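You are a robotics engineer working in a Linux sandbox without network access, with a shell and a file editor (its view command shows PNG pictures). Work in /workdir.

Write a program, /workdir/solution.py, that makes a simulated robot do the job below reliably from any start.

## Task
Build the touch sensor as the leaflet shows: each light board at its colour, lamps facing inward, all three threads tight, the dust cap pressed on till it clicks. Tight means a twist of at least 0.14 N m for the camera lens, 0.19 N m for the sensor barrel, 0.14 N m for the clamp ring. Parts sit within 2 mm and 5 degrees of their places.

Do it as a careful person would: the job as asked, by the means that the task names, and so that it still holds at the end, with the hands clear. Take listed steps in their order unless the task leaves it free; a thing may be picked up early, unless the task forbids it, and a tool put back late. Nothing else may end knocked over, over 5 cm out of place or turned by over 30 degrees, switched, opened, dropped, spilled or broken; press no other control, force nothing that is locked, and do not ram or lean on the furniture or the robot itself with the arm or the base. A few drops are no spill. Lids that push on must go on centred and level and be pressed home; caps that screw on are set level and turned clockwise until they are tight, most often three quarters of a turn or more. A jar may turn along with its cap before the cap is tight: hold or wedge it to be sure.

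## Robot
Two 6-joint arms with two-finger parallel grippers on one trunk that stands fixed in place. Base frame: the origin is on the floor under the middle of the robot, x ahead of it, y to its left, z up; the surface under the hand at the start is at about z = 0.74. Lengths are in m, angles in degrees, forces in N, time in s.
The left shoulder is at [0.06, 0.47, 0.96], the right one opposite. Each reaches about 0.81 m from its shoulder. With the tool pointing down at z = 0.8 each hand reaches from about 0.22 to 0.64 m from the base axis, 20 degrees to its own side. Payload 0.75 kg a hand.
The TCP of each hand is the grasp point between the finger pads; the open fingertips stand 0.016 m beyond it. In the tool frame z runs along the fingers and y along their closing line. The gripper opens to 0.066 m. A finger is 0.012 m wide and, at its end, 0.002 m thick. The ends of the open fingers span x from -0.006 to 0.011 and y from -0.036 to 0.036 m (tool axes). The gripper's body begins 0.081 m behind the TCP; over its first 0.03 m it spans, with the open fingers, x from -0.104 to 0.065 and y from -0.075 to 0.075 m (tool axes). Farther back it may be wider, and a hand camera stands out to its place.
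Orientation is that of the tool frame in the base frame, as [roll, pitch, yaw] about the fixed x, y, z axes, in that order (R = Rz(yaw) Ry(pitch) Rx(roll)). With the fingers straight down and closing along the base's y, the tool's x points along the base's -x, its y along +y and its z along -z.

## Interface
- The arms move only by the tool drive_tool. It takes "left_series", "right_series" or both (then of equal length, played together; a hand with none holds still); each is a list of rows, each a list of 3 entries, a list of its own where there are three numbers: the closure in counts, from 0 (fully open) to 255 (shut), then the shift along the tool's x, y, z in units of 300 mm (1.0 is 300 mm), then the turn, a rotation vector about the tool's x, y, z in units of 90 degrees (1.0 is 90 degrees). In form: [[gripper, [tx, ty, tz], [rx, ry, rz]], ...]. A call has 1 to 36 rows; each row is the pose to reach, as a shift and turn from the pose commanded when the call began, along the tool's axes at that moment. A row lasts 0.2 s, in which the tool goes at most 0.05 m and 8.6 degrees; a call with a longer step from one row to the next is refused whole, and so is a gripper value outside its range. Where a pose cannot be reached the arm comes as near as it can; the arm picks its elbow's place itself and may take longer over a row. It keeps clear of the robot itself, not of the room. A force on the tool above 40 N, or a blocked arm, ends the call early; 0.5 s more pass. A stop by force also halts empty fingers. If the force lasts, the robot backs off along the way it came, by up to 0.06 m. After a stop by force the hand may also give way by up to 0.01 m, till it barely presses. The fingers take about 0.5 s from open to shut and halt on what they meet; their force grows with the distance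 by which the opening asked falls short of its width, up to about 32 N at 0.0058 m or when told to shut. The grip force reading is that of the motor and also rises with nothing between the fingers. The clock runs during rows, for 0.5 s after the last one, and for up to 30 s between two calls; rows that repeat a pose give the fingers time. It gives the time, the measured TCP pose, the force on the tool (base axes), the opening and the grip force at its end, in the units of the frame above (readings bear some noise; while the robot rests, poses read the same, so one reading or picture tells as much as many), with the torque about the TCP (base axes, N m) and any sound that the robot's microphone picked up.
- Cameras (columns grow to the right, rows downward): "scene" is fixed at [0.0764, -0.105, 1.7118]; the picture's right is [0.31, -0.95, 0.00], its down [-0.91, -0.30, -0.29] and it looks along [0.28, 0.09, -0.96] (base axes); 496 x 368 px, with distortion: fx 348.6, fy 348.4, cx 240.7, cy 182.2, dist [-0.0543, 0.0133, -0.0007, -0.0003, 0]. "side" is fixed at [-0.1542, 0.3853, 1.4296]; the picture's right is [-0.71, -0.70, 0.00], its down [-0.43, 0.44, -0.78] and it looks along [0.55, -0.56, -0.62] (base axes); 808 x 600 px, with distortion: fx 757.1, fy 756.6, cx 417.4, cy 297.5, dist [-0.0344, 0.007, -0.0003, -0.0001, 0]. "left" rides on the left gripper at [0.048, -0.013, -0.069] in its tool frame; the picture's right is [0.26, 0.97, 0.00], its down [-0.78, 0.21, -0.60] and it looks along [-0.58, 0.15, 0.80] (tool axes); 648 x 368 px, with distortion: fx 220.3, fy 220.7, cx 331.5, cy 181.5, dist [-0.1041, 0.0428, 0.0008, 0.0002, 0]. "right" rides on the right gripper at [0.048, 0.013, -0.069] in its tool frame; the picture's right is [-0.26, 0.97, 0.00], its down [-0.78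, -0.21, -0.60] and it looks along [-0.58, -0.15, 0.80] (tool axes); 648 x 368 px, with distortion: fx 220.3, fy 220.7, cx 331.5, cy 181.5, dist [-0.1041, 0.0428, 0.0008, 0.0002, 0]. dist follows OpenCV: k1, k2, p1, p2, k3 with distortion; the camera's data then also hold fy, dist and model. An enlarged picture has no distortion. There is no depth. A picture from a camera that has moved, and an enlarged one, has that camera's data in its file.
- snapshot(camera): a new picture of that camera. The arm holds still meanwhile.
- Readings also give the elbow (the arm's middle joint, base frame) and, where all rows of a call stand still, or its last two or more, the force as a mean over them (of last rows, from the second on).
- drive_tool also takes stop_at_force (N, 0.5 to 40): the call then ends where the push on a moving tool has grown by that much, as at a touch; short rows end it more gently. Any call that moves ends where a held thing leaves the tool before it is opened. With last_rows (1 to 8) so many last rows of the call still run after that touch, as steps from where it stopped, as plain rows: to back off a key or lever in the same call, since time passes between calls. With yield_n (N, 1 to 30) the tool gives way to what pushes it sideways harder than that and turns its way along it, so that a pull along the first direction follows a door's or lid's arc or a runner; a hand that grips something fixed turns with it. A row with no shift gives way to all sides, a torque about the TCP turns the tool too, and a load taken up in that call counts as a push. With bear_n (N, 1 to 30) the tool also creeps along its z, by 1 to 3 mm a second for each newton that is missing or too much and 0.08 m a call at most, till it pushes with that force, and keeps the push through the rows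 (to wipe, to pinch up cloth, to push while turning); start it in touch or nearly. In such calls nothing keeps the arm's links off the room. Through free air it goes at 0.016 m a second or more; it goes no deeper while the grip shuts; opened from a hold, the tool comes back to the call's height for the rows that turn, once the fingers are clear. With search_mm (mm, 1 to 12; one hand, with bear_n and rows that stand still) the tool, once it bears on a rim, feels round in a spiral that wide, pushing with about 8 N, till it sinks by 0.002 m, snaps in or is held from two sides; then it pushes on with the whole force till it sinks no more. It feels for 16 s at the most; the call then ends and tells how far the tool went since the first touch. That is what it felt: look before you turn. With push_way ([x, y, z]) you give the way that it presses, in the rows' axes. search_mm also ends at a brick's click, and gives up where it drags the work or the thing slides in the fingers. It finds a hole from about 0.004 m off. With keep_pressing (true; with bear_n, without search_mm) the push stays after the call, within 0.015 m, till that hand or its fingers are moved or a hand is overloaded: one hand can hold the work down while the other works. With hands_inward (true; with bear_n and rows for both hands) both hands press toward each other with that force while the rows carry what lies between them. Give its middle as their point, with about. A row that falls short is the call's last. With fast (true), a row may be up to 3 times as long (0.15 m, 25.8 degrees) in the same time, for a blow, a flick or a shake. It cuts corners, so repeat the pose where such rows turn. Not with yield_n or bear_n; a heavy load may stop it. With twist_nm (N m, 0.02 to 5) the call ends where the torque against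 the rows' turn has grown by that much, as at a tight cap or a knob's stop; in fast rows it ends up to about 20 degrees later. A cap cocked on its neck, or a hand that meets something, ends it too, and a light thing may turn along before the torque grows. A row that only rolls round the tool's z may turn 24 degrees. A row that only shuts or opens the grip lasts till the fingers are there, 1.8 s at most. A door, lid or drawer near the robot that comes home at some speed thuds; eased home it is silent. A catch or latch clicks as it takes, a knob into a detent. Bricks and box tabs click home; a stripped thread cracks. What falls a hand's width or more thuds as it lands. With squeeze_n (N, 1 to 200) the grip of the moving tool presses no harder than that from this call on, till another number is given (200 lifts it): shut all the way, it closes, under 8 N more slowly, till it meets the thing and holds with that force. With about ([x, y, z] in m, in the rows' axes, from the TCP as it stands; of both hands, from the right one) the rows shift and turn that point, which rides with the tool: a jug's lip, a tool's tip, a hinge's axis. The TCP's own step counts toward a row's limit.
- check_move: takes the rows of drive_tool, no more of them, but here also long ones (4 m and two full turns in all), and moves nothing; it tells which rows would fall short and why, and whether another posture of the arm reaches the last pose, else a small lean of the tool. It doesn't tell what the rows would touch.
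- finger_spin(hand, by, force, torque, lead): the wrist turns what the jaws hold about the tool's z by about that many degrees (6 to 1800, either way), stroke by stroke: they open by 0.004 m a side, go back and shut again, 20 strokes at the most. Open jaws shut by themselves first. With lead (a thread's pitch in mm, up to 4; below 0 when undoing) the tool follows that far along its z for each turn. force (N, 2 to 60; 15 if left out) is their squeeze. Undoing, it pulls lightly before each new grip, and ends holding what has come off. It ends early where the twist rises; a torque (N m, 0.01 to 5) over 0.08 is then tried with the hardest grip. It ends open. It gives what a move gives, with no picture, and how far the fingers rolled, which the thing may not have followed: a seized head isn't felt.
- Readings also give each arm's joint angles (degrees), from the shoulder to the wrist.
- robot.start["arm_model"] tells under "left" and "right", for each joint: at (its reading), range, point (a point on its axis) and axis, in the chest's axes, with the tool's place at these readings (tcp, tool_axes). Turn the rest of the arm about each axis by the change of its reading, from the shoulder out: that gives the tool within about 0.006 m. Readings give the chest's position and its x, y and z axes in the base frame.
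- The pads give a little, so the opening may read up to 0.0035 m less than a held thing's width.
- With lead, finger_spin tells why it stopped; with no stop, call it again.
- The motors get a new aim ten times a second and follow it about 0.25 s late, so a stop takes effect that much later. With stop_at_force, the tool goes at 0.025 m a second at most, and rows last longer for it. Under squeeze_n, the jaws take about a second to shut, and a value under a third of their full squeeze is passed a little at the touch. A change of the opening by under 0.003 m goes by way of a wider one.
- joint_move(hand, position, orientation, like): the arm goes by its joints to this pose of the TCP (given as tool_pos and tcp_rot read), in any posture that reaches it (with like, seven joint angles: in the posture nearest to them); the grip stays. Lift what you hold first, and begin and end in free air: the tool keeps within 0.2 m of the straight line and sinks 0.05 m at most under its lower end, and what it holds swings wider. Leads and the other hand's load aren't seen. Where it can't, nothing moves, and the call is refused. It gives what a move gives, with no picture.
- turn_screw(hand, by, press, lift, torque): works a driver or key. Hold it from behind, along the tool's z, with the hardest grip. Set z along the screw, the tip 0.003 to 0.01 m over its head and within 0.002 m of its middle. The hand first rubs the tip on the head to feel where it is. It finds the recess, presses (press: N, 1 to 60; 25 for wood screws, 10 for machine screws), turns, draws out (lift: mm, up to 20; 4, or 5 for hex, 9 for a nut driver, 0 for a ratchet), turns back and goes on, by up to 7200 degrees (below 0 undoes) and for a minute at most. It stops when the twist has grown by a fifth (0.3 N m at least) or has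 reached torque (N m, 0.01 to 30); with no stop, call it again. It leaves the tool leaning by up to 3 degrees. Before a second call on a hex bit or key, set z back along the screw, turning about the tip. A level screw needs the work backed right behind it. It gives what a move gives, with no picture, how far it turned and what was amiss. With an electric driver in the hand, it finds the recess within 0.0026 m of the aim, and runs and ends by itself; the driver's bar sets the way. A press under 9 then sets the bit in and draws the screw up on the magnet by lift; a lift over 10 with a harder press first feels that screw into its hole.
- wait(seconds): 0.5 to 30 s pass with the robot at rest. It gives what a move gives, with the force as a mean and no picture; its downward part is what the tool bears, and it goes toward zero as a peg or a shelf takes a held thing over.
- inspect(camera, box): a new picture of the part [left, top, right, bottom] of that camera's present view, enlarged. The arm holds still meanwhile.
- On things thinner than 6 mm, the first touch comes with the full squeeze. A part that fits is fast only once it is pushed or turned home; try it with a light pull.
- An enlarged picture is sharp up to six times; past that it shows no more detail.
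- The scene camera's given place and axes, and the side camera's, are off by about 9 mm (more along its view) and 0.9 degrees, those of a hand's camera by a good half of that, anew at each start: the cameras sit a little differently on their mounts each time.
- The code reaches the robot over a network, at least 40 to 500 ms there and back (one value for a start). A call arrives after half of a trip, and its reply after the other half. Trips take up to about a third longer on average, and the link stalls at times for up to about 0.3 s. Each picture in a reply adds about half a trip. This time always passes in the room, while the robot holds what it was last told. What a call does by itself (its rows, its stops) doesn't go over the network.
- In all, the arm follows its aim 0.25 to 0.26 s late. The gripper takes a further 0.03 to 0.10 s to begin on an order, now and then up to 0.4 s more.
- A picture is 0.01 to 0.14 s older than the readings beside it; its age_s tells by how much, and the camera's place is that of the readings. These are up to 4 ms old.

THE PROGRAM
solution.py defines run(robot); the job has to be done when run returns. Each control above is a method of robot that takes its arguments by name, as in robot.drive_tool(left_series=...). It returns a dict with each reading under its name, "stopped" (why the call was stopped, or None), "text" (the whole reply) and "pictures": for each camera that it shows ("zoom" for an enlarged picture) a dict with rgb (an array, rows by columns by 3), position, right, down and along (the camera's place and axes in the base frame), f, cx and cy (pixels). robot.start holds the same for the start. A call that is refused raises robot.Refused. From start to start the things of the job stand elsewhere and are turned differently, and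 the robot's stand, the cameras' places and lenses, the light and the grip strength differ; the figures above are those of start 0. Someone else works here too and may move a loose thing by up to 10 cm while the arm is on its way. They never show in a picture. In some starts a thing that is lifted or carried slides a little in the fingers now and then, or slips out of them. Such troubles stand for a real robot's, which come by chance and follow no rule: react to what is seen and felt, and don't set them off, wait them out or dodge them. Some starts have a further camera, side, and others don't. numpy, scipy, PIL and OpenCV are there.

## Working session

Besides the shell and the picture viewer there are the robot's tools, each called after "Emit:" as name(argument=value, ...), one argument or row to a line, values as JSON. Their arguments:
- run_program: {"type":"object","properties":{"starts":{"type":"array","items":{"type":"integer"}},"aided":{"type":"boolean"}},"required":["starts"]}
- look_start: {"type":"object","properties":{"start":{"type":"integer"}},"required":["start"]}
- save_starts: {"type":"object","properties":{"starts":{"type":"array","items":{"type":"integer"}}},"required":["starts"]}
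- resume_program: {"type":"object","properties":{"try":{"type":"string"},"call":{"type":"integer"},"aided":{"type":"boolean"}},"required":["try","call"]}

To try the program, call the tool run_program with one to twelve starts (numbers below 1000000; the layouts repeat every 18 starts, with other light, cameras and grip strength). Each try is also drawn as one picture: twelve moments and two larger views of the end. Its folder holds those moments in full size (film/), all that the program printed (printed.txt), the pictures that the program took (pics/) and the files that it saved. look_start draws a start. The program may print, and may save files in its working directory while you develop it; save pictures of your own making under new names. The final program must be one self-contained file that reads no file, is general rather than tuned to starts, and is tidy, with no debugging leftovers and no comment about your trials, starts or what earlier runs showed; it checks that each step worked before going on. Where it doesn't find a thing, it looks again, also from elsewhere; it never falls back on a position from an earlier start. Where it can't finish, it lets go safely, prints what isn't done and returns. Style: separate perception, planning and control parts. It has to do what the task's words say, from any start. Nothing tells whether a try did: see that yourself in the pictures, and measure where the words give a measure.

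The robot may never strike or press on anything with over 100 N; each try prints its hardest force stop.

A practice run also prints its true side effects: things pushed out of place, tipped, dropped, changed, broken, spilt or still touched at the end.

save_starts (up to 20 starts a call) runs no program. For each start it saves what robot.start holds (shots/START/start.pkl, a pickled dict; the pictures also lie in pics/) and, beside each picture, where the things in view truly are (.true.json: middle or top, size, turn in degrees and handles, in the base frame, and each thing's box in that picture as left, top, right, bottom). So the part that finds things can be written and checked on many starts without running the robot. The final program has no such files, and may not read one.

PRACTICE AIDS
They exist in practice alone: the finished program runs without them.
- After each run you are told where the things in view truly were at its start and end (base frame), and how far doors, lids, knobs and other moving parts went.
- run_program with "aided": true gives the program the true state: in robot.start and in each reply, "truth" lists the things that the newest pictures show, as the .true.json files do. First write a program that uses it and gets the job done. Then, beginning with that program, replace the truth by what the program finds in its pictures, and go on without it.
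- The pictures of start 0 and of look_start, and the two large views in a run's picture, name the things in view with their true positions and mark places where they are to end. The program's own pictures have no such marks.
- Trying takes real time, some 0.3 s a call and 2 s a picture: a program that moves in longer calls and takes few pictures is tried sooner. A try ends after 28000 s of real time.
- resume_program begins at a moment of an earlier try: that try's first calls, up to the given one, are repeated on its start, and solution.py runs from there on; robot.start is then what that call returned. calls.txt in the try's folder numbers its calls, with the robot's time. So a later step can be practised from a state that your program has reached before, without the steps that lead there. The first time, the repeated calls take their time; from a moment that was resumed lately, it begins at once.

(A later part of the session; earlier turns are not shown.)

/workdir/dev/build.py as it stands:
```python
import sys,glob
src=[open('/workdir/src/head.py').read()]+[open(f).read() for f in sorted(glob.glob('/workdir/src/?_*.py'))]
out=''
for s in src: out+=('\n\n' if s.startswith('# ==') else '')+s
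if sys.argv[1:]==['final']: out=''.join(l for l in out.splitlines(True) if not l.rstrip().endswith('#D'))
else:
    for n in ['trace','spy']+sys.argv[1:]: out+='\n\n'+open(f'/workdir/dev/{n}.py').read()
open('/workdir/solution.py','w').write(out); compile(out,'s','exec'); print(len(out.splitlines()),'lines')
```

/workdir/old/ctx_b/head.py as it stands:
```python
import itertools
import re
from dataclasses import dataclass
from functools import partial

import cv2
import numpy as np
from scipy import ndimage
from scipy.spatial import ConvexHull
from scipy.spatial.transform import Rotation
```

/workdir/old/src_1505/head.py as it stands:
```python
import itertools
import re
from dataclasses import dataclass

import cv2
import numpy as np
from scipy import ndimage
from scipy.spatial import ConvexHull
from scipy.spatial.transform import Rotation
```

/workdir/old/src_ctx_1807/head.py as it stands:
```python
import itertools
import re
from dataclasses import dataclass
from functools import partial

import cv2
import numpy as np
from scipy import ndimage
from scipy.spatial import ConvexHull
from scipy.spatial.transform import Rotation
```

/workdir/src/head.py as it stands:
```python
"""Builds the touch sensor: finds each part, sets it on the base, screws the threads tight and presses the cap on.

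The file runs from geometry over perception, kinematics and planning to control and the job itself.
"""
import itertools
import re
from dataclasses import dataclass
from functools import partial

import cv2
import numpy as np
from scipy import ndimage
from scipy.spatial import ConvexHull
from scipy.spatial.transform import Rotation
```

```bash
cd /workdir; cat src/b_shapes.py src/b_shapes2.py; cat dev/off.py dev/fal.py dev/x_dropper.py dev/x_data.py dev/x_all.py
```

```text
# ======================================================================
# Perception: shapes (all sizes in mm; a shape's origin is the middle of its foot)
# ======================================================================
def line(a, b, count):
    """Edge samples (point, direction) along a segment."""
    a, b = np.array(a, float), np.array(b, float)
    along = (np.arange(count)[:, None] + 1) / (count + 1)
    return np.c_[(a + (b - a) * along) * MM, np.tile(unit(b - a), (count, 1))]


def circle(radius, z, count, centre=(0, 0)):
    a = np.arange(count) * 2 * np.pi / count
    points = np.c_[centre[0] + radius * np.cos(a), centre[1] + radius * np.sin(a), z + 0 * a]
    return np.c_[points * MM, -np.sin(a), np.cos(a), 0 * a]


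def outline(corners, counts):
    ends = zip(corners, corners[1:] + corners[:1])
    return np.vstack([line(a, b, counts[i % len(counts)]) for i, (a, b) in enumerate(ends)])


def rectangle(x, deep, wide, z, counts, yaw=0.0):
    """A level rectangle with its middle x out from the axis, toward the yaw."""
    corners = [(x + i * deep / 2, j * wide / 2, z) for i, j in ((-1, -1), (1, -1), (1, 1), (-1, 1))]
    edges, turn = outline(corners, counts), rotation(UP * yaw).T
    return np.c_[edges[:, :3] @ turn, edges[:, 3:] @ turn]


def wall(radius, low, high, count):
    """Profile samples (radius, z, outward normal) of a cylinder, for its outline."""
    return np.array([(radius * MM, z * MM, 1, 0) for z in np.linspace(low, high, count)])


def rounding(radius, low, inward, rise, count):
    """Profile samples of a quarter ellipse that leads in from a wall's top."""
    a = np.linspace(5, 85, count) * DEG
    normals = np.c_[np.cos(a) / inward, np.sin(a) / rise]
    normals /= np.linalg.norm(normals, axis=1, keepdims=True)
    return np.c_[(radius - inward * (1 - np.cos(a))) * MM, (low + rise * np.sin(a)) * MM, normals]


def uprights(deep, wide, low, high, count):
    corners = itertools.product((-deep / 2, deep / 2), (-wide / 2, wide / 2))
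    return np.vstack([line((x, y, low), (x, y, high), count) for x, y in corners])


def prism(radius, low, high, centre=(0, 0), sides=24):
    """A convex solid as rows (normal, distance) of its faces."""
    a = np.arange(sides) * 2 * np.pi / sides
    normals = np.r_[np.c_[np.cos(a), np.sin(a), 0 * a], [UP, -UP]]
    reach = radius * np.cos(np.pi / sides) + normals[:sides, :2] @ np.array(centre)
    return np.c_[normals, np.r_[reach, high, -low] * MM]


def block(low, high):
    return np.c_[np.r_[np.eye(3), -np.eye(3)], np.r_[high, -np.array(low)] * MM]


def hull(points):
    faces = ConvexHull(points).equations * [1, 1, 1, -1]
    return np.unique(faces.round(7), axis=0)


def tube(inner, outer, low, high, sides=12):
    """Convex solids that together fill a ring."""
    a = np.arange(sides + 1) * 2 * np.pi / sides
    radii = inner / np.cos(np.pi / sides), outer
    return [hull([(level(b) * r + UP * z) * MM for r in radii for b in a[i:i + 2] for z in (low, high)])
            for i in range(sides)]


def placed(solids, pose):
    """The solids, given in the pose's frame, in the outer frame."""
    moved = []
    for faces in solids:
        normals = faces[:, :3] @ pose[:3, :3].T
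        moved.append(np.c_[normals, faces[:, 3] + normals @ pose[:3, 3]])
    return moved


def hidden(points, solids, margin=-0.2 * MM):
    """Which points (camera frame) lie behind or in one of the solids, grown by the margin."""
    covered = np.zeros(len(points), bool)
    for faces in solids:
        rate = points @ faces[:, :3].T
        room = faces[:, 3] + margin
        with np.errstate(divide="ignore", invalid="ignore"):
            crossing = room / rate
        enters = np.where(rate < 0, crossing, 0).max(axis=1)
        leaves = np.where(rate > 0, crossing, 1).min(axis=1)
        covered |= np.maximum(enters, 0) < np.minimum(leaves, 1)
    return covered


class Shape:
    """What a rigid thing shows: edges, solids and the outlines of round walls."""

    def __init__(self, edges, solids, profile=()):
        self.edges = np.vstack(edges)
        self.solids = solids
        self.profile = np.vstack(profile) if len(profile) else np.zeros((0, 4))

    def seen_edges(self, pose, blockers=()):
        """Edge samples that the camera can see, in the shape's frame; pose is in the camera's."""
        eye = inverse(pose)[:3, 3]
        r, z, out, up = self.profile.T
        cosine = (out * r + up * (z - eye[2])) / np.maximum(out * norm(eye[:2]), 1e-9)
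        samples = [self.edges]
        for side in (-1, 1):
            a = heading(eye) + side * np.arccos(np.clip(cosine, -1, 1))
            points = np.c_[r * np.cos(a), r * np.sin(a), z]
            normals = np.c_[out * np.cos(a), out * np.sin(a), up]
            along = np.cross(normals, points - eye)
            along /= np.linalg.norm(along, axis=1, keepdims=True) + 1e-12
            samples.append(np.c_[points, along][np.abs(cosine) < 1])
        samples = np.vstack(samples)
        points = apply(pose, samples[:, :3])
        covered = hidden(points, placed(self.solids, pose)) | hidden(points, blockers, 0.4 * MM)
        return samples[~covered & (points[:, 2] > 0.015)]


SLOT_RADIUS = 17.5
SLOT_YAWS = {"blue": -120 * DEG, "red": 0.0, "green": 120 * DEG}
BOSS_TOP = 25.7


def base_shape():
    edges = [rectangle(0, 95.5, 102.8, 7.5, (16, 16)), rectangle(-41, 9, 62, 8, (3, 12)),
             circle(28.1, 15.9, 30), circle(24.35, BOSS_TOP, 48), rectangle(0, 19.2, 19.2, BOSS_TOP, (7, 7))]
    solids = [prism(24.35, 0, BOSS_TOP), prism(28.1, 0, 15.9)]
    for yaw in SLOT_YAWS.values():
        edges += [rectangle(34.55, 9.15, 16.2, 8, (6, 9), yaw),
                  rectangle(SLOT_RADIUS, 3.9, 17.1, BOSS_TOP, (2, 7), yaw),
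                  rectangle(21.3, 3.75, 12.2, BOSS_TOP + 0.15, (2, 5), yaw)]
    for screw in itertools.product((-40, 40), (-44, 44)):
        edges.append(circle(3.87, 10.9, 10, screw))
        solids.append(prism(3.87, 0, 10.9, screw, 8))
    return Shape(edges, solids)


def rack_shape():
    edges = [rectangle(0, 39.7, 135.2, z, (8, 24)) for z in (0, 15.65)]
    edges += [circle(2.7, 16.7, 8, (11.9, y)) for y in (-24, 24)]
    return Shape(edges, [block((-19.8, -67.5, 0), (19.8, 67.5, 15.6))])


def module_shape():
    edges = [rectangle(0, 17.8, 17.8, 17.84, (8, 8)), uprights(17.7, 17.7, 6.5, 17, 6),
             circle(3.7, 22.1, 12), rectangle(0, 3.72, 3.72, 22.3, (3, 3))]
    edges += [rectangle(0, 17.88, 17.88, z, (6, 6)) for z in (1.46, 4.02, 5.71)]
    return Shape(edges, [block((-8.75, -8.75, 0), (8.75, 8.75, 17.7)), prism(4.5, 0, 20.8), prism(3.6, 0, 21.9)])


def board_shape():
    edges = [rectangle(0, 3.06, 15.93, z, (3, 10)) for z in (0, 29)] + [uprights(3.06, 15.93, 0, 29, 14)]
    solids = [block((-1.45, -7.9, 0), (1.45, 7.9, 28.9))]
    for y in (-4.95, 0, 4.95):
        a, b = y - 1.68, y + 1.68
        edges += [outline([(-2.69, a, 21.07), (-2.69, b, 21.07), (-2.69, b, 24.95), (-2.69, a, 24.95)], (2,)),
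                  line((-1.53, a, 24.95), (-1.53, b, 24.95), 2)]
        solids.append(block((-2.6, a + 0.1, 21.17), (0, b - 0.1, 24.85)))
    return Shape(edges, solids)


BASE, RACK, MODULE, BOARD = base_shape(), rack_shape(), module_shape(), board_shape()
BOARD_SKIN = np.array([(x, y, z) for y in (-6, -3, 0, 3, 6)
                       for x, z in [(0, 29), *itertools.product((-1.53, 1.53), (9, 12, 15, 18, 27))]]) * MM
LENS = Shape([circle(7.46, 11.77, 36), circle(5.03, 12.03, 24), circle(8.0, 0, 24)],
             [prism(7.7, 0.3, 9), prism(7.3, 0.3, 11.6)], [wall(8.26, 2, 8, 7)])
DIFFUSER = Shape([circle(12.68, 12.04, 40), circle(8.72, 11.22, 30), circle(9.53, 12.04, 20),
                  circle(12.99, 0.48, 30), circle(8.73, 0.8, 20)],
                 tube(9.6, 12.6, 0.2, 11.8) + tube(8.8, 10, 1, 11), [wall(12.99, 1.5, 10.5, 6)])
BARREL = Shape([circle(25.61, 42, 48), circle(24.16, 42, 36), circle(23.36, 41.16, 40), circle(20.51, 35.53, 36),
                circle(28.11, 36.05, 36), circle(28.42, 0.5, 40)],
               tube(25, 28.2, 0.5, 35.5) + tube(23.6, 25.5, 30, 41) + tube(20.6, 25, 33, 35.4),
               [wall(28.42, 3, 30, 12)])
WINDOW = Shape([circle(22.96, 11.18, 48), circle(22.15, 11.98, 32), circle(22.96, 0.75, 32), circle(22.2, 0, 32)],
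               [], [wall(22.96, 2, 10, 4)])
DOME = Shape([circle(22.51, 2.97, 48), circle(22.6, 0.3, 36), circle(18.03, 2.97, 24)],
             [prism(22.2, 0.3, 2.9), prism(17.7, 0, 9.7), prism(14.9, 0, 15)],
             [wall(18.03, 4, 9.7, 3), rounding(18.03, 9.67, 11.81, 8.47, 22)])
CLAMP = Shape([circle(28.92, 17.97, 56), circle(18.57, 16.69, 36), circle(19.79, 17.97, 30), circle(29.1, 0.1, 40)],
              tube(26.5, 28.7, 0.3, 17.8) + tube(18.8, 27, 8, 16.6), [wall(29.58, 2, 14, 7)])
CAP = Shape([circle(21.63, 17.17, 56), circle(21.7, 0.3, 40)], [prism(21.3, 0.3, 17.1)], [wall(21.76, 2, 14, 7)])


def finger_corners(width, side, back):
    """The corners of a finger's cross-section, that far behind its tip, in the hand's frame."""
    inner = width / MM / 2 - 0.07 + 0.101 * back
    outer = inner + 1.79 + 0.344 * back
    wide, narrow = 4.95 + 0.365 * back, 4.95 + 0.192 * back
    return [(x, side * y, -back) for x, y in ((-wide, inner), (wide, inner), (narrow, outer), (-narrow, outer))]


def finger_shape(width):
    edges, solids = [], []
    for side in (1, -1):
        tip, root = finger_corners(width, side, 0), finger_corners(width, side, 40)
        edges += [line(tip[0], tip[1], 6), line(tip[1], tip[2], 2),
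                  line(tip[0], root[0], 25), line(tip[2], root[2], 25)]
        solids.append(hull(np.array(tip + finger_corners(width, side, 55)) * MM))
    return Shape(edges, solids)
import sys,os,gzip,types,glob,pickle
sys.path.insert(0,'/workdir/dev')
from load import load
def setup(G):
    os.chdir('/tmp'); load(G,'trace','spy'); G['print']=G['_print']; G['SPY'].append(None)
class U(pickle.Unpickler):
    def find_class(s,m,n):
        import __main__
        return getattr(__main__,n) if hasattr(__main__,n) and not m.startswith(('numpy','functools','builtins')) else super().find_class(m,n)
def kept(run,what):
    ns=[int(l.split()[-1]) for l in open(f'/workdir/runs/{run}/out.txt') if l.startswith('KEEP '+what)]
    return U(gzip.open(f'/workdir/runs/{run}/keep_{ns[0]}.pkl','rb')).load()
import sys; sys.path.insert(0,'/workdir/dev')
from off import *
def pic(e): z=dict(e['zoom']); z['rgb']=cv2.imdecode(z['rgb'],1); return z
def cases(pat='066*'):
    for d in sorted(glob.glob('/workdir/runs/'+pat)):
        L=pickle.load(open(d+'/log.pkl','rb')); calls={e['n']:e for e in L if e['tag']=='call'}
        yield d.split('/')[-1],L,calls
import cv2
def drop_board(job,part,rng):
    T=best_transfer(job.reaches(part),part,job.bench.places[part]); arm=job.use(T.side); arm.pick(part,T); h=arm.hand
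    way=arm.reach().route(h.pose,arm.holding_at(.068),h.width,arm.load); f=rng.uniform(.15,.85)
    h.sweep([way[0],way[0]+f*(way[1]-way[0])]); h.closure=closure_for(h.width+.006); arm.load=None
    h.sweep([way[1]]); h.grip(FULL_OPENING); return f
def seed(robot): return int(abs(robot.start['left_tool_pos'][0]*1e4+robot.start['right_tool_pos'][1]*1e6))
def go(robot):
    job=Job(robot); job.prepare(); rng=np.random.default_rng(seed(robot))
    parts=[BOARDS[c] for c in rng.permutation(['blue','red','green'])[:2]]
    for p in parts: _print(p.colour,'%.2f'%drop_board(job,p,rng))
    job.use(None); tiles=table_tiles(robot,'scene'); note('tiles',n=robot.n); job.bench.forget_loose_things(); job.bench.take_in(Overview(tiles))
    keep(job)
    for p in parts:
        t=robot.truth[p.name]; _print(p.colour,t['centre'],t['yaw'],t['tilt'],t['foot_top_z'])
        c=np.array(t['centre']); at=apply(inverse(job.bench.to_robot),c)
        arm=job.use('left')
        for swing in (-40,40):
            arm.travel(arm.reach().viewpoint(at,swing,5,65,15)); arm.eye.study_base()
            C=arm.hand.model.camera(arm.hand.angles); v,a=arm.hand.look(apply(inverse(C),at),.035)
            note('lying',n=robot.n,colour=p.colour,camera=arm.hand.model.camera(a),at=at,truth=robot.truth[p.name],blockers=arm.eye.blockers(p),expected=arm.hand.model.expected(a,Estimate(frame(at),np.zeros((6,6)))).covariance)
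    arm.travel(arm.reach().viewpoint(apply(job.bench.rack,UP*.016),30,25,60,10))
    C=arm.hand.model.camera(arm.hand.angles); v,a=arm.hand.look(apply(inverse(C)@job.bench.rack,UP*.016),.07)
    note('rack',n=robot.n,camera=arm.hand.model.camera(a),rack=job.bench.rack,blockers=arm.eye.blockers(RACK))
def verdict(robot):
    T=robot.truth; m=np.array(T['camera module']['centre'][:2]); bad=[]
    for p in PARTS:
        t=T[p.name]; dz=(t['foot_top_z'][0]-.74-p.seat[2,3])/MM; d=norm(np.array(t['centre'][:2])-m-p.seat[:2,3])/MM
        if abs(dz)>1.1 or d>1.6 or t['tilt']>2: bad.append('%s dz%.0f d%.1f tilt%d'%(p.name,dz,d,t['tilt']))
    _print('VERDICT',bad or 'all seated')
def go(robot):
    jobs=[]; init=Job.__init__
    def spy_init(s,r): init(s,r); jobs.append(s)
    Job.__init__=spy_init; real_run(robot); job=jobs[0]
    if not job.steps:
        job.bench.places={}; print('PHANTOMS')
        for o in job.overviews():
            job.bench.places={}; job.bench.take_in(o)
    verdict(robot)
```

```bash
cd /workdir; python3 dev/build.py final; awk 'length>120' solution.py | head; grep -c '#D' solution.py; cp solution.py old/final_2.py; cp -r src old/src_final_2
```

```text
2226 lines
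0
```

Emit:
run_program(
  starts=[72,73,74,75,76,77,78,79,80,81,82,83],
)

```text
start 72: the program ran to its end; ended at 1471 s after 729 calls; force stops 0; side effects: none; picture: runs/067_start72/film.png
truly, at the start (base frame, m): camera module middle [0.388, 0.206, 0.751], turned 84.0 degrees; diffuser ring middle [0.431, -0.028, 0.746], turned 125.0 degrees; red light board middle [0.392, 0.052, 0.76], turned -90.0 degrees; green light board middle [0.392, 0.148, 0.76], turned -90.0 degrees; blue light board middle [0.392, 0.1, 0.76], turned -90.0 degrees; clear window middle [0.569, -0.029, 0.746], turned 3.0 degrees; gel dome middle [0.313, -0.25, 0.749], turned 27.0 degrees; camera lens middle [0.381, -0.262, 0.746], turned -160.0 degrees; sensor barrel middle [0.461, 0.134, 0.761], turned 140.0 degrees; clamp ring middle [0.415, -0.098, 0.749], turned -83.0 degrees; dust cap middle [0.462, -0.182, 0.749], turned 97.0 degrees; orange lead middle [0.396, 0.35, 0.743]; tennis ball middle [0.573, 0.205, 0.777], turned -90.0 degrees; orange plug middle [0.494, 0.308, 0.746], turned -90.0 degrees
truly, at the end (base frame, m): camera module middle [0.498, -0.05, 0.769], turned 90.0 degrees; diffuser ring middle [0.499, -0.051, 0.782], turned 164.0 degrees; red light board middle [0.515, -0.05, 0.772], turned -90.0 degrees; green light board middle [0.489, -0.036, 0.772], turned 30.0 degrees; blue light board middle [0.489, -0.064, 0.773], turned 150.0 degrees; clear window middle [0.498, -0.05, 0.798], turned 72.0 degrees; gel dome middle [0.498, -0.05, 0.814], turned -115.0 degrees; camera lens middle [0.498, -0.05, 0.782], turned 86.0 degrees; sensor barrel middle [0.498, -0.05, 0.777], turned -131.0 degrees; clamp ring middle [0.498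, -0.05, 0.801], turned 28.0 degrees; dust cap middle [0.498, -0.05, 0.819], turned -17.0 degrees; green lead middle [0.396, 0.493, 0.743]; white plug middle [0.493, 0.595, 0.746], turned -90.0 degrees; green plug middle [0.495, 0.535, 0.747], turned -90.0 degrees; green plug middle [0.495, 0.451, 0.747], turned -90.0 degrees; orange lead middle [0.396, 0.35, 0.743]
The touch sensor is built.

start 73: the program ran to its end; ended at 1370 s after 721 calls; force stops 0; side effects: none; picture: runs/067_start73/film.png
truly, at the start (base frame, m): camera module middle [0.559, -0.191, 0.751], turned 113.0 degrees; diffuser ring middle [0.38, 0.115, 0.746], turned -96.0 degrees; red light board middle [0.342, 0.002, 0.76], turned -90.0 degrees; green light board middle [0.342, 0.098, 0.76], turned -90.0 degrees; blue light board middle [0.342, 0.05, 0.76], turned -90.0 degrees; clear window middle [0.365, -0.06, 0.746], turned 83.0 degrees; gel dome middle [0.499, -0.298, 0.749], turned -117.0 degrees; camera lens middle [0.342, -0.34, 0.746], turned 59.0 degrees; sensor barrel middle [0.458, -0.012, 0.761], turned 161.0 degrees; clamp ring middle [0.367, -0.19, 0.749], turned -82.0 degrees; dust cap middle [0.519, -0.118, 0.749], turned 176.0 degrees; tennis ball middle [0.523, 0.155, 0.777], turned -90.0 degrees; white cloth tray middle [0.508, -0.525, 0.757], turned -90.0 degrees; orange plug middle [0.444, 0.258, 0.746], turned -90.0 degrees; orange lead middle [0.346, 0.3, 0.743]; sensor leaflet middle [0.707, -0.079, 0.873], turned -87.0 degrees
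truly, at the end (base frame, m): camera module middle [0.448, -0.1, 0.769], turned 179.0 degrees; diffuser ring middle [0.449, -0.1, 0.782], turned 1.0 degrees; red light board middle [0.465, -0.1, 0.773], turned -90.0 degrees; green light board middle [0.439, -0.086, 0.772], turned 30.0 degrees; blue light board middle [0.44, -0.115, 0.772], turned 150.0 degrees; clear window middle [0.449, -0.1, 0.798], turned -34.0 degrees; gel dome middle [0.448, -0.1, 0.814], turned 139.0 degrees; camera lens middle [0.448, -0.1, 0.782], turned -54.0 degrees; sensor barrel middle [0.448, -0.1, 0.777], turned 122.0 degrees; clamp ring middle [0.448, -0.1, 0.801], turned 139.0 degrees; dust cap middle [0.448, -0.1, 0.819], turned -99.0 degrees; green lead middle [0.346, 0.443, 0.743]; white plug middle [0.444, 0.545, 0.746], turned -90.0 degrees; green plug middle [0.445, 0.485, 0.747], turned -90.0 degrees; white cloth tray middle [0.508, -0.525, 0.757], turned -90.0 degrees; green plug middle [0.445, 0.401, 0.747], turned -90.0 degrees
Trouble: the green light board is not on its seat.
The touch sensor is built.

start 74: the program ran to its end; ended at 1707 s after 941 calls; force stops 0; side effects: none; picture: runs/067_start74/film.png
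truly, at the start (base frame, m): camera module middle [0.535, 0.13, 0.751], turned 159.0 degrees; diffuser ring middle [0.509, 0.004, 0.746], turned -34.0 degrees; red light board middle [0.342, 0.102, 0.76], turned -90.0 degrees; green light board middle [0.342, 0.198, 0.76], turned -90.0 degrees; blue light board middle [0.342, 0.15, 0.76], turned -90.0 degrees; clear window middle [0.469, 0.089, 0.746], turned 138.0 degrees; gel dome middle [0.35, -0.166, 0.749], turned -79.0 degrees; camera lens middle [0.357, -0.246, 0.746], turned 56.0 degrees; sensor barrel middle [0.415, 0.283, 0.761], turned 161.0 degrees; clamp ring middle [0.343, -0.08, 0.749], turned 136.0 degrees; dust cap middle [0.441, -0.187, 0.749], turned 31.0 degrees; tennis ball middle [0.523, 0.255, 0.777], turned -90.0 degrees; orange plug middle [0.444, 0.358, 0.746], turned -90.0 degrees; orange lead middle [0.346, 0.4, 0.743]; orange plug middle [0.444, 0.442, 0.746], turned -90.0 degrees; green plug middle [0.445, 0.501, 0.747], turned -90.0 degrees
truly, at the end (base frame, m): camera module middle [0.448, 0.0, 0.769], turned 90.0 degrees; diffuser ring middle [0.449, -0.001, 0.782], turned -38.0 degrees; red light board middle [0.465, 0.0, 0.772], turned -90.0 degrees; green light board middle [0.44, 0.015, 0.773], turned 30.0 degrees; blue light board middle [0.439, -0.015, 0.772], turned 150.0 degrees; clear window middle [0.447, 0.001, 0.798], turned -42.0 degrees; gel dome middle [0.448, 0.0, 0.814], turned 69.0 degrees; camera lens middle [0.448, 0.0, 0.782], turned -139.0 degrees; sensor barrel middle [0.448, 0.0, 0.777], turned 2.0 degrees; clamp ring middle [0.448, 0.0, 0.801], turned -97.0 degrees; dust cap middle [0.448, 0.0, 0.819], turned 177.0 degrees; green lead middle [0.346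, 0.543, 0.743]; green plug middle [0.445, 0.585, 0.747], turned -90.0 degrees; white plug middle [0.444, 0.645, 0.746], turned -90.0 degrees; green plug middle [0.445, 0.501, 0.747], turned -90.0 degrees; orange lead middle [0.346, 0.4, 0.743]
Trouble: the red light board is not on its seat.
Trouble: the clear window is not where it was.
Trouble: the clear window is not on its seat.
Trouble: the clear window is not seen in the fingers.
Trouble: the fingers did not close on the clear window.
The touch sensor is built.

start 75: the program ran to its end; ended at 1393 s after 741 calls; force stops 0; side effects: none; picture: runs/067_start75/film.png
truly, at the start (base frame, m): camera module middle [0.312, 0.018, 0.751], turned -84.0 degrees; diffuser ring middle [0.509, -0.05, 0.746], turned -82.0 degrees; red light board middle [0.342, 0.102, 0.76], turned -90.0 degrees; green light board middle [0.342, 0.198, 0.76], turned -90.0 degrees; blue light board middle [0.342, 0.15, 0.76], turned -90.0 degrees; clear window middle [0.437, -0.136, 0.746], turned -98.0 degrees; gel dome middle [0.522, -0.202, 0.749], turned -61.0 degrees; camera lens middle [0.283, -0.085, 0.746], turned 77.0 degrees; sensor barrel middle [0.456, 0.158, 0.761], turned 99.0 degrees; clamp ring middle [0.304, -0.229, 0.749], turned 3.0 degrees; dust cap middle [0.445, -0.211, 0.749], turned -176.0 degrees; white cloth tray middle [0.508, -0.425, 0.757], turned -90.0 degrees; tennis ball middle [0.523, 0.255, 0.777], turned -90.0 degrees; orange lead middle [0.346, 0.4, 0.743]; orange plug middle [0.444, 0.358, 0.746], turned -90.0 degrees
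truly, at the end (base frame, m): camera module middle [0.448, 0.001, 0.769], turned 180.0 degrees; diffuser ring middle [0.449, 0.001, 0.782], turned -76.0 degrees; red light board middle [0.465, 0.0, 0.772], turned -90.0 degrees; green light board middle [0.44, 0.015, 0.773], turned 30.0 degrees; blue light board middle [0.439, -0.014, 0.773], turned 150.0 degrees; clear window middle [0.448, 0.0, 0.798], turned 20.0 degrees; gel dome middle [0.448, 0.0, 0.814], turned 42.0 degrees; camera lens middle [0.448, 0.001, 0.782], turned 108.0 degrees; sensor barrel middle [0.448, 0.0, 0.777], turned -14.0 degrees; clamp ring middle [0.448, 0.0, 0.801], turned 147.0 degrees; dust cap middle [0.448, 0.0, 0.819], turned -9.0 degrees; green lead middle [0.346, 0.543, 0.743]; green plug middle [0.445, 0.585, 0.747], turned -90.0 degrees; white plug middle [0.443, 0.645, 0.746], turned -90.0 degrees; green plug middle [0.445, 0.501, 0.747], turned -90.0 degrees; orange lead middle [0.346, 0.4, 0.743]
Trouble: the blue light board is not on its seat.
The touch sensor is built.

start 76: the program ran to its end; ended at 1708 s after 823 calls; force stops 0; side effects: none; picture: runs/067_start76/film.png
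truly, at the start (base frame, m): camera module middle [0.615, 0.112, 0.751], turned 30.0 degrees; diffuser ring middle [0.522, 0.096, 0.746], turned -144.0 degrees; red light board middle [0.442, 0.102, 0.76], turned -90.0 degrees; green light board middle [0.442, 0.198, 0.76], turned -90.0 degrees; blue light board middle [0.442, 0.15, 0.76], turned -90.0 degrees; clear window middle [0.399, -0.222, 0.746], turned 9.0 degrees; gel dome middle [0.583, -0.205, 0.749], turned -76.0 degrees; camera lens middle [0.549, 0.206, 0.746], turned -63.0 degrees; sensor barrel middle [0.372, 0.163, 0.761], turned -130.0 degrees; clamp ring middle [0.523, -0.089, 0.749], turned -50.0 degrees; dust cap middle [0.474, -0.2, 0.749], turned -40.0 degrees; orange lead middle [0.446, 0.4, 0.743]; tennis ball middle [0.623, 0.255, 0.777], turned -90.0 degrees; orange plug middle [0.544, 0.358, 0.746], turned -90.0 degrees
truly, at the end (base frame, m): camera module middle [0.548, 0.0, 0.769], turned 90.0 degrees; diffuser ring middle [0.549, 0.001, 0.782], turned -110.0 degrees; red light board middle [0.565, 0.0, 0.772], turned -91.0 degrees; green light board middle [0.54, 0.015, 0.772], turned 30.0 degrees; blue light board middle [0.54, -0.015, 0.773], turned 151.0 degrees; clear window middle [0.548, 0.0, 0.798], turned 163.0 degrees; gel dome middle [0.549, 0.0, 0.814], turned -118.0 degrees; camera lens middle [0.548, 0.0, 0.782], turned -128.0 degrees; sensor barrel middle [0.548, 0.0, 0.777], turned 14.0 degrees; clamp ring middle [0.548, 0.0, 0.801], turned -79.0 degrees; dust cap middle [0.548, 0.0, 0.819], turned -134.0 degrees; green lead middle [0.446, 0.543, 0.743]; green plug middle [0.545, 0.585, 0.747], turned -90.0 degrees; white plug middle [0.544, 0.645, 0.746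], turned -90.0 degrees; orange lead middle [0.446, 0.4, 0.743]; green plug middle [0.545, 0.501, 0.747], turned -90.0 degrees
Trouble: the fingers are held up on their way down.
The touch sensor is built.

start 77: the program ran to its end; ended at 1283 s after 668 calls; force stops 0; side effects: none; picture: runs/067_start77/film.png
truly, at the start (base frame, m): camera module middle [0.55, -0.078, 0.751], turned -170.0 degrees; diffuser ring middle [0.354, 0.313, 0.746], turned -58.0 degrees; red light board middle [0.342, 0.102, 0.76], turned -90.0 degrees; green light board middle [0.342, 0.198, 0.76], turned -90.0 degrees; blue light board middle [0.342, 0.15, 0.76], turned -90.0 degrees; clear window middle [0.306, 0.013, 0.746], turned -130.0 degrees; gel dome middle [0.312, -0.22, 0.749], turned 73.0 degrees; camera lens middle [0.505, 0.119, 0.746], turned -81.0 degrees; sensor barrel middle [0.42, 0.087, 0.761], turned -151.0 degrees; clamp ring middle [0.315, -0.097, 0.749], turned 52.0 degrees; dust cap middle [0.454, -0.116, 0.749], turned 7.0 degrees; tennis ball middle [0.523, 0.255, 0.777], turned -90.0 degrees; orange plug middle [0.444, 0.358, 0.746], turned -90.0 degrees; sensor leaflet middle [0.683, 0.038, 0.873], turned -87.0 degrees; orange lead middle [0.346, 0.4, 0.743]; orange plug middle [0.444, 0.442, 0.746], turned -90.0 degrees
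truly, at the end (base frame, m): camera module middle [0.448, 0.0, 0.769], turned -90.0 degrees; diffuser ring middle [0.449, 0.001, 0.782], turned 131.0 degrees; red light board middle [0.465, 0.0, 0.772], turned -90.0 degrees; green light board middle [0.439, 0.015, 0.773], turned 30.0 degrees; blue light board middle [0.44, -0.015, 0.773], turned 150.0 degrees; clear window middle [0.448, 0.0, 0.798], turned -105.0 degrees; gel dome middle [0.448, -0.001, 0.814], turned -123.0 degrees; camera lens middle [0.448, 0.0, 0.782], turned -108.0 degrees; sensor barrel middle [0.448, 0.0, 0.777], turned 127.0 degrees; clamp ring middle [0.448, 0.0, 0.801], turned -159.0 degrees; dust cap middle [0.448, 0.0, 0.819], turned 101.0 degrees; green lead middle [0.346, 0.543, 0.743]; green plug middle [0.445, 0.585, 0.747], turned -90.0 degrees; white plug middle [0.444, 0.645, 0.746], turned -90.0 degrees; green plug middle [0.445, 0.501, 0.747], turned -90.0 degrees; orange plug middle [0.444, 0.442, 0.746], turned -90.0 degrees
The touch sensor is built.

start 78: the program ran to its end; ended at 906 s after 500 calls; force stops 0; side effects: none; picture: runs/067_start78/film.png
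truly, at the start (base frame, m): camera module middle [0.528, 0.352, 0.751], turned 167.0 degrees; diffuser ring middle [0.488, 0.285, 0.746], turned 74.0 degrees; red light board middle [0.442, 0.152, 0.76], turned -90.0 degrees; green light board middle [0.442, 0.248, 0.76], turned -90.0 degrees; blue light board middle [0.442, 0.2, 0.76], turned -90.0 degrees; clear window middle [0.396, -0.051, 0.746], turned 4.0 degrees; gel dome middle [0.488, -0.143, 0.749], turned -51.0 degrees; camera lens middle [0.398, 0.119, 0.746], turned 137.0 degrees; sensor barrel middle [0.537, 0.183, 0.761], turned -7.0 degrees; clamp ring middle [0.604, -0.033, 0.749], turned -21.0 degrees; dust cap middle [0.624, -0.13, 0.749], turned 126.0 degrees; tennis ball middle [0.623, 0.305, 0.777], turned -90.0 degrees; orange lead middle [0.446, 0.45, 0.743]; orange plug middle [0.544, 0.408, 0.746], turned -90.0 degrees; orange plug middle [0.544, 0.492, 0.746], turned -90.0 degrees
truly, at the end (base frame, m): camera module middle [0.548, 0.05, 0.769], turned -90.0 degrees; diffuser ring middle [0.549, 0.049, 0.782], turned -176.0 degrees; red light board middle [0.442, 0.152, 0.76], turned -90.0 degrees; green light board middle [0.442, 0.248, 0.76], turned -90.0 degrees; blue light board middle [0.449, 0.108, 0.754], turned 59.0 degrees; clear window middle [0.396, -0.051, 0.746], turned 4.0 degrees; gel dome middle [0.488, -0.143, 0.749], turned -51.0 degrees; camera lens middle [0.548, 0.05, 0.782], turned -92.0 degrees; sensor barrel middle [0.537, 0.183, 0.761], turned -7.0 degrees; clamp ring middle [0.604, -0.033, 0.749], turned -21.0 degrees; dust cap middle [0.624, -0.13, 0.749], turned 126.0 degrees; green lead middle [0.446, 0.593, 0.743]; orange lead middle [0.446, 0.45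, 0.743]; green plug middle [0.545, 0.635, 0.747], turned -90.0 degrees; green plug middle [0.545, 0.551, 0.747], turned -90.0 degrees; white plug middle [0.544, 0.695, 0.746], turned -90.0 degrees
Trouble: the blue light board is not in the fingers.
Trouble: the blue light board is not found.
Trouble: the blue light board is not found.
Trouble: the blue light board is not found.
Trouble: the blue light board is not found.
Trouble: the blue light board is not found.
Trouble: the blue light board is not found.
Trouble: the blue light board is not found.
Not done: place the blue light board; check the diffuser ring beside the blue light board; place the red light board; check the diffuser ring beside the red light board; place the green light board; check the diffuser ring beside the green light board; check the light boards; place the sensor barrel; tighten the sensor barrel; place the clear window; place the gel dome; place the clamp ring; tighten the clamp ring; place the dust cap; press the dust cap on; take the hands clear.

start 79: the program ran to its end; ended at 1334 s after 706 calls; force stops 0; side effects: none; picture: runs/067_start79/film.png
truly, at the start (base frame, m): camera module middle [0.289, -0.011, 0.751], turned -9.0 degrees; diffuser ring middle [0.392, 0.147, 0.746], turned -115.0 degrees; red light board middle [0.342, 0.102, 0.76], turned -90.0 degrees; green light board middle [0.342, 0.198, 0.76], turned -90.0 degrees; blue light board middle [0.342, 0.15, 0.76], turned -90.0 degrees; clear window middle [0.509, 0.093, 0.746], turned 137.0 degrees; gel dome middle [0.377, -0.028, 0.749], turned 64.0 degrees; camera lens middle [0.3, -0.075, 0.746], turned -100.0 degrees; sensor barrel middle [0.285, -0.186, 0.761], turned 75.0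 degrees; clamp ring middle [0.445, -0.159, 0.749], turned 75.0 degrees; dust cap middle [0.531, -0.051, 0.749], turned 79.0 degrees; white cloth tray middle [0.508, -0.425, 0.757], turned -90.0 degrees; tennis ball middle [0.523, 0.255, 0.777], turned -90.0 degrees; sensor leaflet middle [0.696, 0.092, 0.873], turned -82.0 degrees
truly, at the end (base frame, m): camera module middle [0.448, 0.0, 0.769], turned -90.0 degrees; diffuser ring middle [0.449, -0.001, 0.782], turned -19.0 degrees; red light board middle [0.465, 0.0, 0.773], turned -90.0 degrees; green light board middle [0.439, 0.015, 0.773], turned 29.0 degrees; blue light board middle [0.44, -0.015, 0.772], turned 150.0 degrees; clear window middle [0.448, 0.0, 0.798], turned 116.0 degrees; gel dome middle [0.448, -0.001, 0.814], turned 47.0 degrees; camera lens middle [0.448, 0.0, 0.782], turned -73.0 degrees; sensor barrel middle [0.448, 0.0, 0.777], turned -121.0 degrees; clamp ring middle [0.448, 0.0, 0.801], turned -154.0 degrees; dust cap middle [0.448, 0.0, 0.819], turned 82.0 degrees; green lead middle [0.346, 0.543, 0.743]; green plug middle [0.445, 0.585, 0.747], turned -90.0 degrees; white plug middle [0.444, 0.645, 0.746], turned -90.0 degrees; green plug middle [0.445, 0.501, 0.747], turned -90.0 degrees; orange lead middle [0.346, 0.4, 0.743]
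Trouble: the diffuser ring is not where it was.
The touch sensor is built.

start 80: the program ran to its end; ended at 1401 s after 774 calls; force stops 0; side effects: none; picture: runs/067_start80/film.png
truly, at the start (base frame, m): camera module middle [0.35, -0.057, 0.751], turned 165.0 degrees; diffuser ring middle [0.586, -0.026, 0.746], turned 165.0 degrees; red light board middle [0.392, 0.102, 0.76], turned -90.0 degrees; green light board middle [0.392, 0.198, 0.76], turned -90.0 degrees; blue light board middle [0.392, 0.15, 0.76], turned -90.0 degrees; clear window middle [0.383, 0.044, 0.746], turned -87.0 degrees; gel dome middle [0.369, -0.238, 0.749], turned 180.0 degrees; camera lens middle [0.474, -0.229, 0.746], turned -177.0 degrees; sensor barrel middle [0.406, -0.152, 0.761], turned -76.0 degrees; clamp ring middle [0.55, 0.099, 0.749], turned -60.0 degrees; dust cap middle [0.521, -0.161, 0.749], turned 170.0 degrees; tennis ball middle [0.573, 0.255, 0.777], turned -90.0 degrees; white cloth tray middle [0.558, -0.425, 0.757], turned -90.0 degrees; orange plug middle [0.494, 0.358, 0.746], turned -90.0 degrees; orange lead middle [0.396, 0.4, 0.743]
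truly, at the end (base frame, m): camera module middle [0.498, 0.0, 0.769], turned -180.0 degrees; diffuser ring middle [0.499, 0.001, 0.782], turned 106.0 degrees; red light board middle [0.515, 0.0, 0.772], turned -90.0 degrees; green light board middle [0.49, 0.015, 0.773], turned 30.0 degrees; blue light board middle [0.489, -0.014, 0.773], turned 150.0 degrees; clear window middle [0.498, 0.0, 0.798], turned -62.0 degrees; gel dome middle [0.498, -0.001, 0.814], turned -25.0 degrees; camera lens middle [0.498, 0.0, 0.782], turned -26.0 degrees; sensor barrel middle [0.498, 0.0, 0.777], turned 64.0 degrees; clamp ring middle [0.498, 0.0, 0.801], turned -89.0 degrees; dust cap middle [0.498, 0.0, 0.819], turned -117.0 degrees; green lead middle [0.396, 0.543, 0.743]; green plug middle [0.495, 0.585, 0.747], turned -90.0 degrees; white plug middle [0.494, 0.645, 0.746], turned -90.0 degrees; orange lead middle [0.396, 0.4, 0.743]; green plug middle [0.495, 0.501, 0.747], turned -90.0 degrees
Trouble: the camera module is not where it was.
The touch sensor is built.

start 81: the program ran to its end; ended at 1433 s after 632 calls; force stops 0; side effects: none; picture: runs/067_start81/film.png
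truly, at the start (base frame, m): camera module middle [0.402, 0.3, 0.751], turned 57.0 degrees; diffuser ring middle [0.503, -0.064, 0.746], turned 69.0 degrees; red light board middle [0.342, 0.202, 0.76], turned -90.0 degrees; green light board middle [0.342, 0.298, 0.76], turned -90.0 degrees; blue light board middle [0.342, 0.25, 0.76], turned -90.0 degrees; clear window middle [0.359, -0.002, 0.746], turned -160.0 degrees; gel dome middle [0.352, -0.09, 0.749], turned 13.0 degrees; camera lens middle [0.378, 0.101, 0.746], turned 98.0 degrees; sensor barrel middle [0.315, 0.113, 0.761], turned 177.0 degrees; clamp ring middle [0.484, 0.2, 0.749], turned 76.0 degrees; dust cap middle [0.435, -0.092, 0.749], turned -132.0 degrees; tennis ball middle [0.523, 0.355, 0.777], turned -90.0 degrees; white cloth tray middle [0.508, -0.325, 0.757], turned -90.0 degrees; orange lead middle [0.346, 0.5, 0.743]; sensor leaflet middle [0.71, 0.107, 0.873], turned -102.0 degrees; orange plug middle [0.444, 0.542, 0.746], turned -90.0 degrees
truly, at the end (base frame, m): camera module middle [0.448, 0.1, 0.769], turned -90.0 degrees; diffuser ring middle [0.449, 0.101, 0.782], turned 5.0 degrees; red light board middle [0.465, 0.1, 0.772], turned -90.0 degrees; green light board middle [0.44, 0.115, 0.772], turned 30.0 degrees; blue light board middle [0.44, 0.085, 0.773], turned 150.0 degrees; clear window middle [0.363, -0.006, 0.746], turned -160.0 degrees; gel dome middle [0.352, -0.09, 0.749], turned 13.0 degrees; camera lens middle [0.448, 0.1, 0.782], turned -5.0 degrees; sensor barrel middle [0.448, 0.1, 0.777], turned -58.0 degrees; clamp ring middle [0.484, 0.2, 0.749], turned 76.0 degrees; dust cap middle [0.435, -0.092, 0.749], turned -132.0 degrees; green lead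 middle [0.346, 0.643, 0.743]; orange lead middle [0.346, 0.5, 0.743]; green plug middle [0.445, 0.601, 0.747], turned -90.0 degrees; orange plug middle [0.444, 0.542, 0.746], turned -90.0 degrees; green plug middle [0.445, 0.685, 0.747], turned -90.0 degrees
Trouble: the green light board is not on its seat.
Trouble: the green light board is not on its seat.
Trouble: the clear window is not seen in the fingers.
Trouble: the clear window is not where it was.
Trouble: the clear window is not where it was.
Trouble: the clear window is not seen in the fingers.
Trouble: the clear window is not seen in the fingers.
Trouble: the clear window is not where it was.
Trouble: the clear window is not where it was.
Trouble: the clear window is not where it was.
Not done: place the clear window; place the gel dome; place the clamp ring; tighten the clamp ring; place the dust cap; press the dust cap on; take the hands clear.

start 82: the program ran to its end; ended at 1484 s after 751 calls; force stops 0; side effects: none; picture: runs/067_start82/film.png
truly, at the start (base frame, m): camera module middle [0.569, 0.166, 0.751], turned -42.0 degrees; diffuser ring middle [0.558, 0.213, 0.746], turned 165.0 degrees; red light board middle [0.442, 0.152, 0.76], turned -90.0 degrees; green light board middle [0.442, 0.248, 0.76], turned -90.0 degrees; blue light board middle [0.442, 0.2, 0.76], turned -90.0 degrees; clear window middle [0.389, 0.218, 0.746], turned 24.0 degrees; gel dome middle [0.5, -0.119, 0.749], turned 177.0 degrees; camera lens middle [0.653, 0.165, 0.746], turned -101.0 degrees; sensor barrel middle [0.453, 0.338, 0.761], turned -147.0 degrees; clamp ring middle [0.449, 0.03, 0.749], turned -171.0 degrees; dust cap middle [0.649, -0.126, 0.749], turned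 -92.0 degrees; tennis ball middle [0.623, 0.305, 0.777], turned -90.0 degrees; orange lead middle [0.446, 0.45, 0.743]
truly, at the end (base frame, m): camera module middle [0.548, 0.05, 0.769], turned 0.0 degrees; diffuser ring middle [0.549, 0.05, 0.782], turned 87.0 degrees; red light board middle [0.565, 0.05, 0.772], turned -90.0 degrees; green light board middle [0.539, 0.065, 0.773], turned 29.0 degrees; blue light board middle [0.54, 0.036, 0.772], turned 150.0 degrees; clear window middle [0.549, 0.05, 0.798], turned 166.0 degrees; gel dome middle [0.548, 0.05, 0.814], turned -119.0 degrees; camera lens middle [0.548, 0.05, 0.782], turned -111.0 degrees; sensor barrel middle [0.548, 0.05, 0.777], turned 50.0 degrees; clamp ring middle [0.548, 0.05, 0.801], turned 154.0 degrees; dust cap middle [0.548, 0.05, 0.819], turned -18.0 degrees; green lead middle [0.446, 0.593, 0.743]; orange lead middle [0.446, 0.45, 0.743]; green plug middle [0.545, 0.635, 0.747], turned -90.0 degrees; green plug middle [0.545, 0.551, 0.747], turned -90.0 degrees; white plug middle [0.544, 0.695, 0.746], turned -90.0 degrees
Trouble: the red light board is not on its seat.
The touch sensor is built.

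start 83: the program ran to its end; ended at 1331 s after 647 calls; force stops 0; side effects: none; picture: runs/067_start83/film.png
truly, at the start (base frame, m): camera module middle [0.38, 0.271, 0.751], turned -83.0 degrees; diffuser ring middle [0.377, 0.157, 0.746], turned 157.0 degrees; red light board middle [0.342, 0.152, 0.76], turned -90.0 degrees; green light board middle [0.342, 0.248, 0.76], turned -90.0 degrees; blue light board middle [0.342, 0.2, 0.76], turned -90.0 degrees; clear window middle [0.278, -0.124, 0.746], turned 85.0 degrees; gel dome middle [0.368, -0.135, 0.749], turned 93.0 degrees; camera lens middle [0.564, 0.03, 0.746], turned -127.0 degrees; sensor barrel middle [0.418, 0.337, 0.761], turned 59.0 degrees; clamp ring middle [0.421, -0.056, 0.749], turned 165.0 degrees; dust cap middle [0.469, -0.167, 0.749], turned 20.0 degrees; tennis ball middle [0.523, 0.305, 0.777], turned -90.0 degrees; orange plug middle [0.444, 0.408, 0.746], turned -90.0 degrees; orange lead middle [0.346, 0.45, 0.743]; orange plug middle [0.444, 0.492, 0.746], turned -90.0 degrees; green plug middle [0.445, 0.551, 0.747], turned -90.0 degrees
truly, at the end (base frame, m): camera module middle [0.448, 0.05, 0.769], turned 0.0 degrees; diffuser ring middle [0.447, 0.051, 0.782], turned -45.0 degrees; red light board middle [0.465, 0.05, 0.772], turned -90.0 degrees; green light board middle [0.44, 0.065, 0.772], turned 30.0 degrees; blue light board middle [0.439, 0.036, 0.772], turned 150.0 degrees; clear window middle [0.447, 0.05, 0.798], turned 135.0 degrees; gel dome middle [0.448, 0.049, 0.814], turned -8.0 degrees; camera lens middle [0.448, 0.05, 0.782], turned -148.0 degrees; sensor barrel middle [0.448, 0.05, 0.777], turned -109.0 degrees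; clamp ring middle [0.448, 0.05, 0.801], turned 138.0 degrees; dust cap middle [0.448, 0.05, 0.819], turned -39.0 degrees; green lead middle [0.346, 0.593, 0.743]; green plug middle [0.445, 0.635, 0.747], turned -90.0 degrees; green plug middle [0.445, 0.551, 0.747], turned -90.0 degrees; orange lead middle [0.346, 0.45, 0.743]; white plug middle [0.444, 0.695, 0.746], turned -90.0 degrees
The touch sensor is built.
```

```bash
cd /workdir; ls runs/067_start81 runs/067_start81/pics | head -40; ls runs/067_start81/pics | wc -l; tail -150 runs/067_start81/calls.txt | cut -c1-150 | grep -n -i -E "inspect|snapshot" | head -60
```

```text
runs/067_start81:
calls.txt
film
film.png
pics
printed.txt
solution.py

runs/067_start81/pics:
000_left.json
000_left.png
000_right.json
000_right.png
000_scene.json
000_scene.png
000_side.json
000_side.png
003_zoom.json
003_zoom.png
005_zoom.json
005_zoom.png
006_zoom.json
006_zoom.png
007_zoom.json
007_zoom.png
008_zoom.json
008_zoom.png
009_zoom.json
009_zoom.png
010_zoom.json
010_zoom.png
011_zoom.json
011_zoom.png
016_zoom.json
016_zoom.png
019_zoom.json
019_zoom.png
021_zoom.json
021_zoom.png
024_zoom.json
342
3:485 1103.5 s inspect
4:486 1104.5 s inspect
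6:488 1113.5 s inspect
7:489 1114.3 s inspect
16:498 1131.7 s inspect
17:499 1132.7 s inspect
18:500 1133.5 s inspect
21:503 1139.8 s inspect
32:514 1161.5 s inspect
36:518 1173.4 s inspect
37:519 1174.0 s inspect
38:520 1174.6 s inspect
39:521 1175.1 s inspect
40:522 1175.7 s inspect
41:523 1176.3 s inspect
42:524 1176.8 s inspect
43:525 1177.5 s inspect
46:528 1191.6 s inspect
50:532 1202.8 s inspect
51:533 1203.3 s inspect
52:534 1203.9 s inspect
53:535 1204.5 s inspect
54:536 1205.0 s inspect
55:537 1205.6 s inspect
56:538 1206.3 s inspect
57:539 1206.8 s inspect
60:542 1221.1 s inspect
61:543 1221.8 s inspect
71:553 1239.8 s inspect
72:554 1240.9 s inspect
73:555 1241.7 s inspect
76:558 1247.8 s inspect
86:568 1278.1 s inspect
87:569 1279.0 s inspect
98:580 1310.2 s inspect
99:581 1311.2 s inspect
100:582 1312.1 s inspect
104:586 1331.4 s inspect
119:601 1364.0 s inspect
123:605 1375.4 s inspect
124:606 1375.9 s inspect
125:607 1376.6 s inspect
126:608 1377.1 s inspect
127:609 1377.8 s inspect
128:610 1378.3 s inspect
129:611 1378.9 s inspect
130:612 1379.5 s inspect
133:615 1393.3 s inspect
137:619 1404.8 s inspect
138:620 1405.5 s inspect
139:621 1406.0 s inspect
140:622 1406.6 s inspect
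141:623 1407.2 s inspect
142:624 1407.8 s inspect
143:625 1408.3 s inspect
144:626 1408.9 s inspect
147:629 1422.6 s inspect
```

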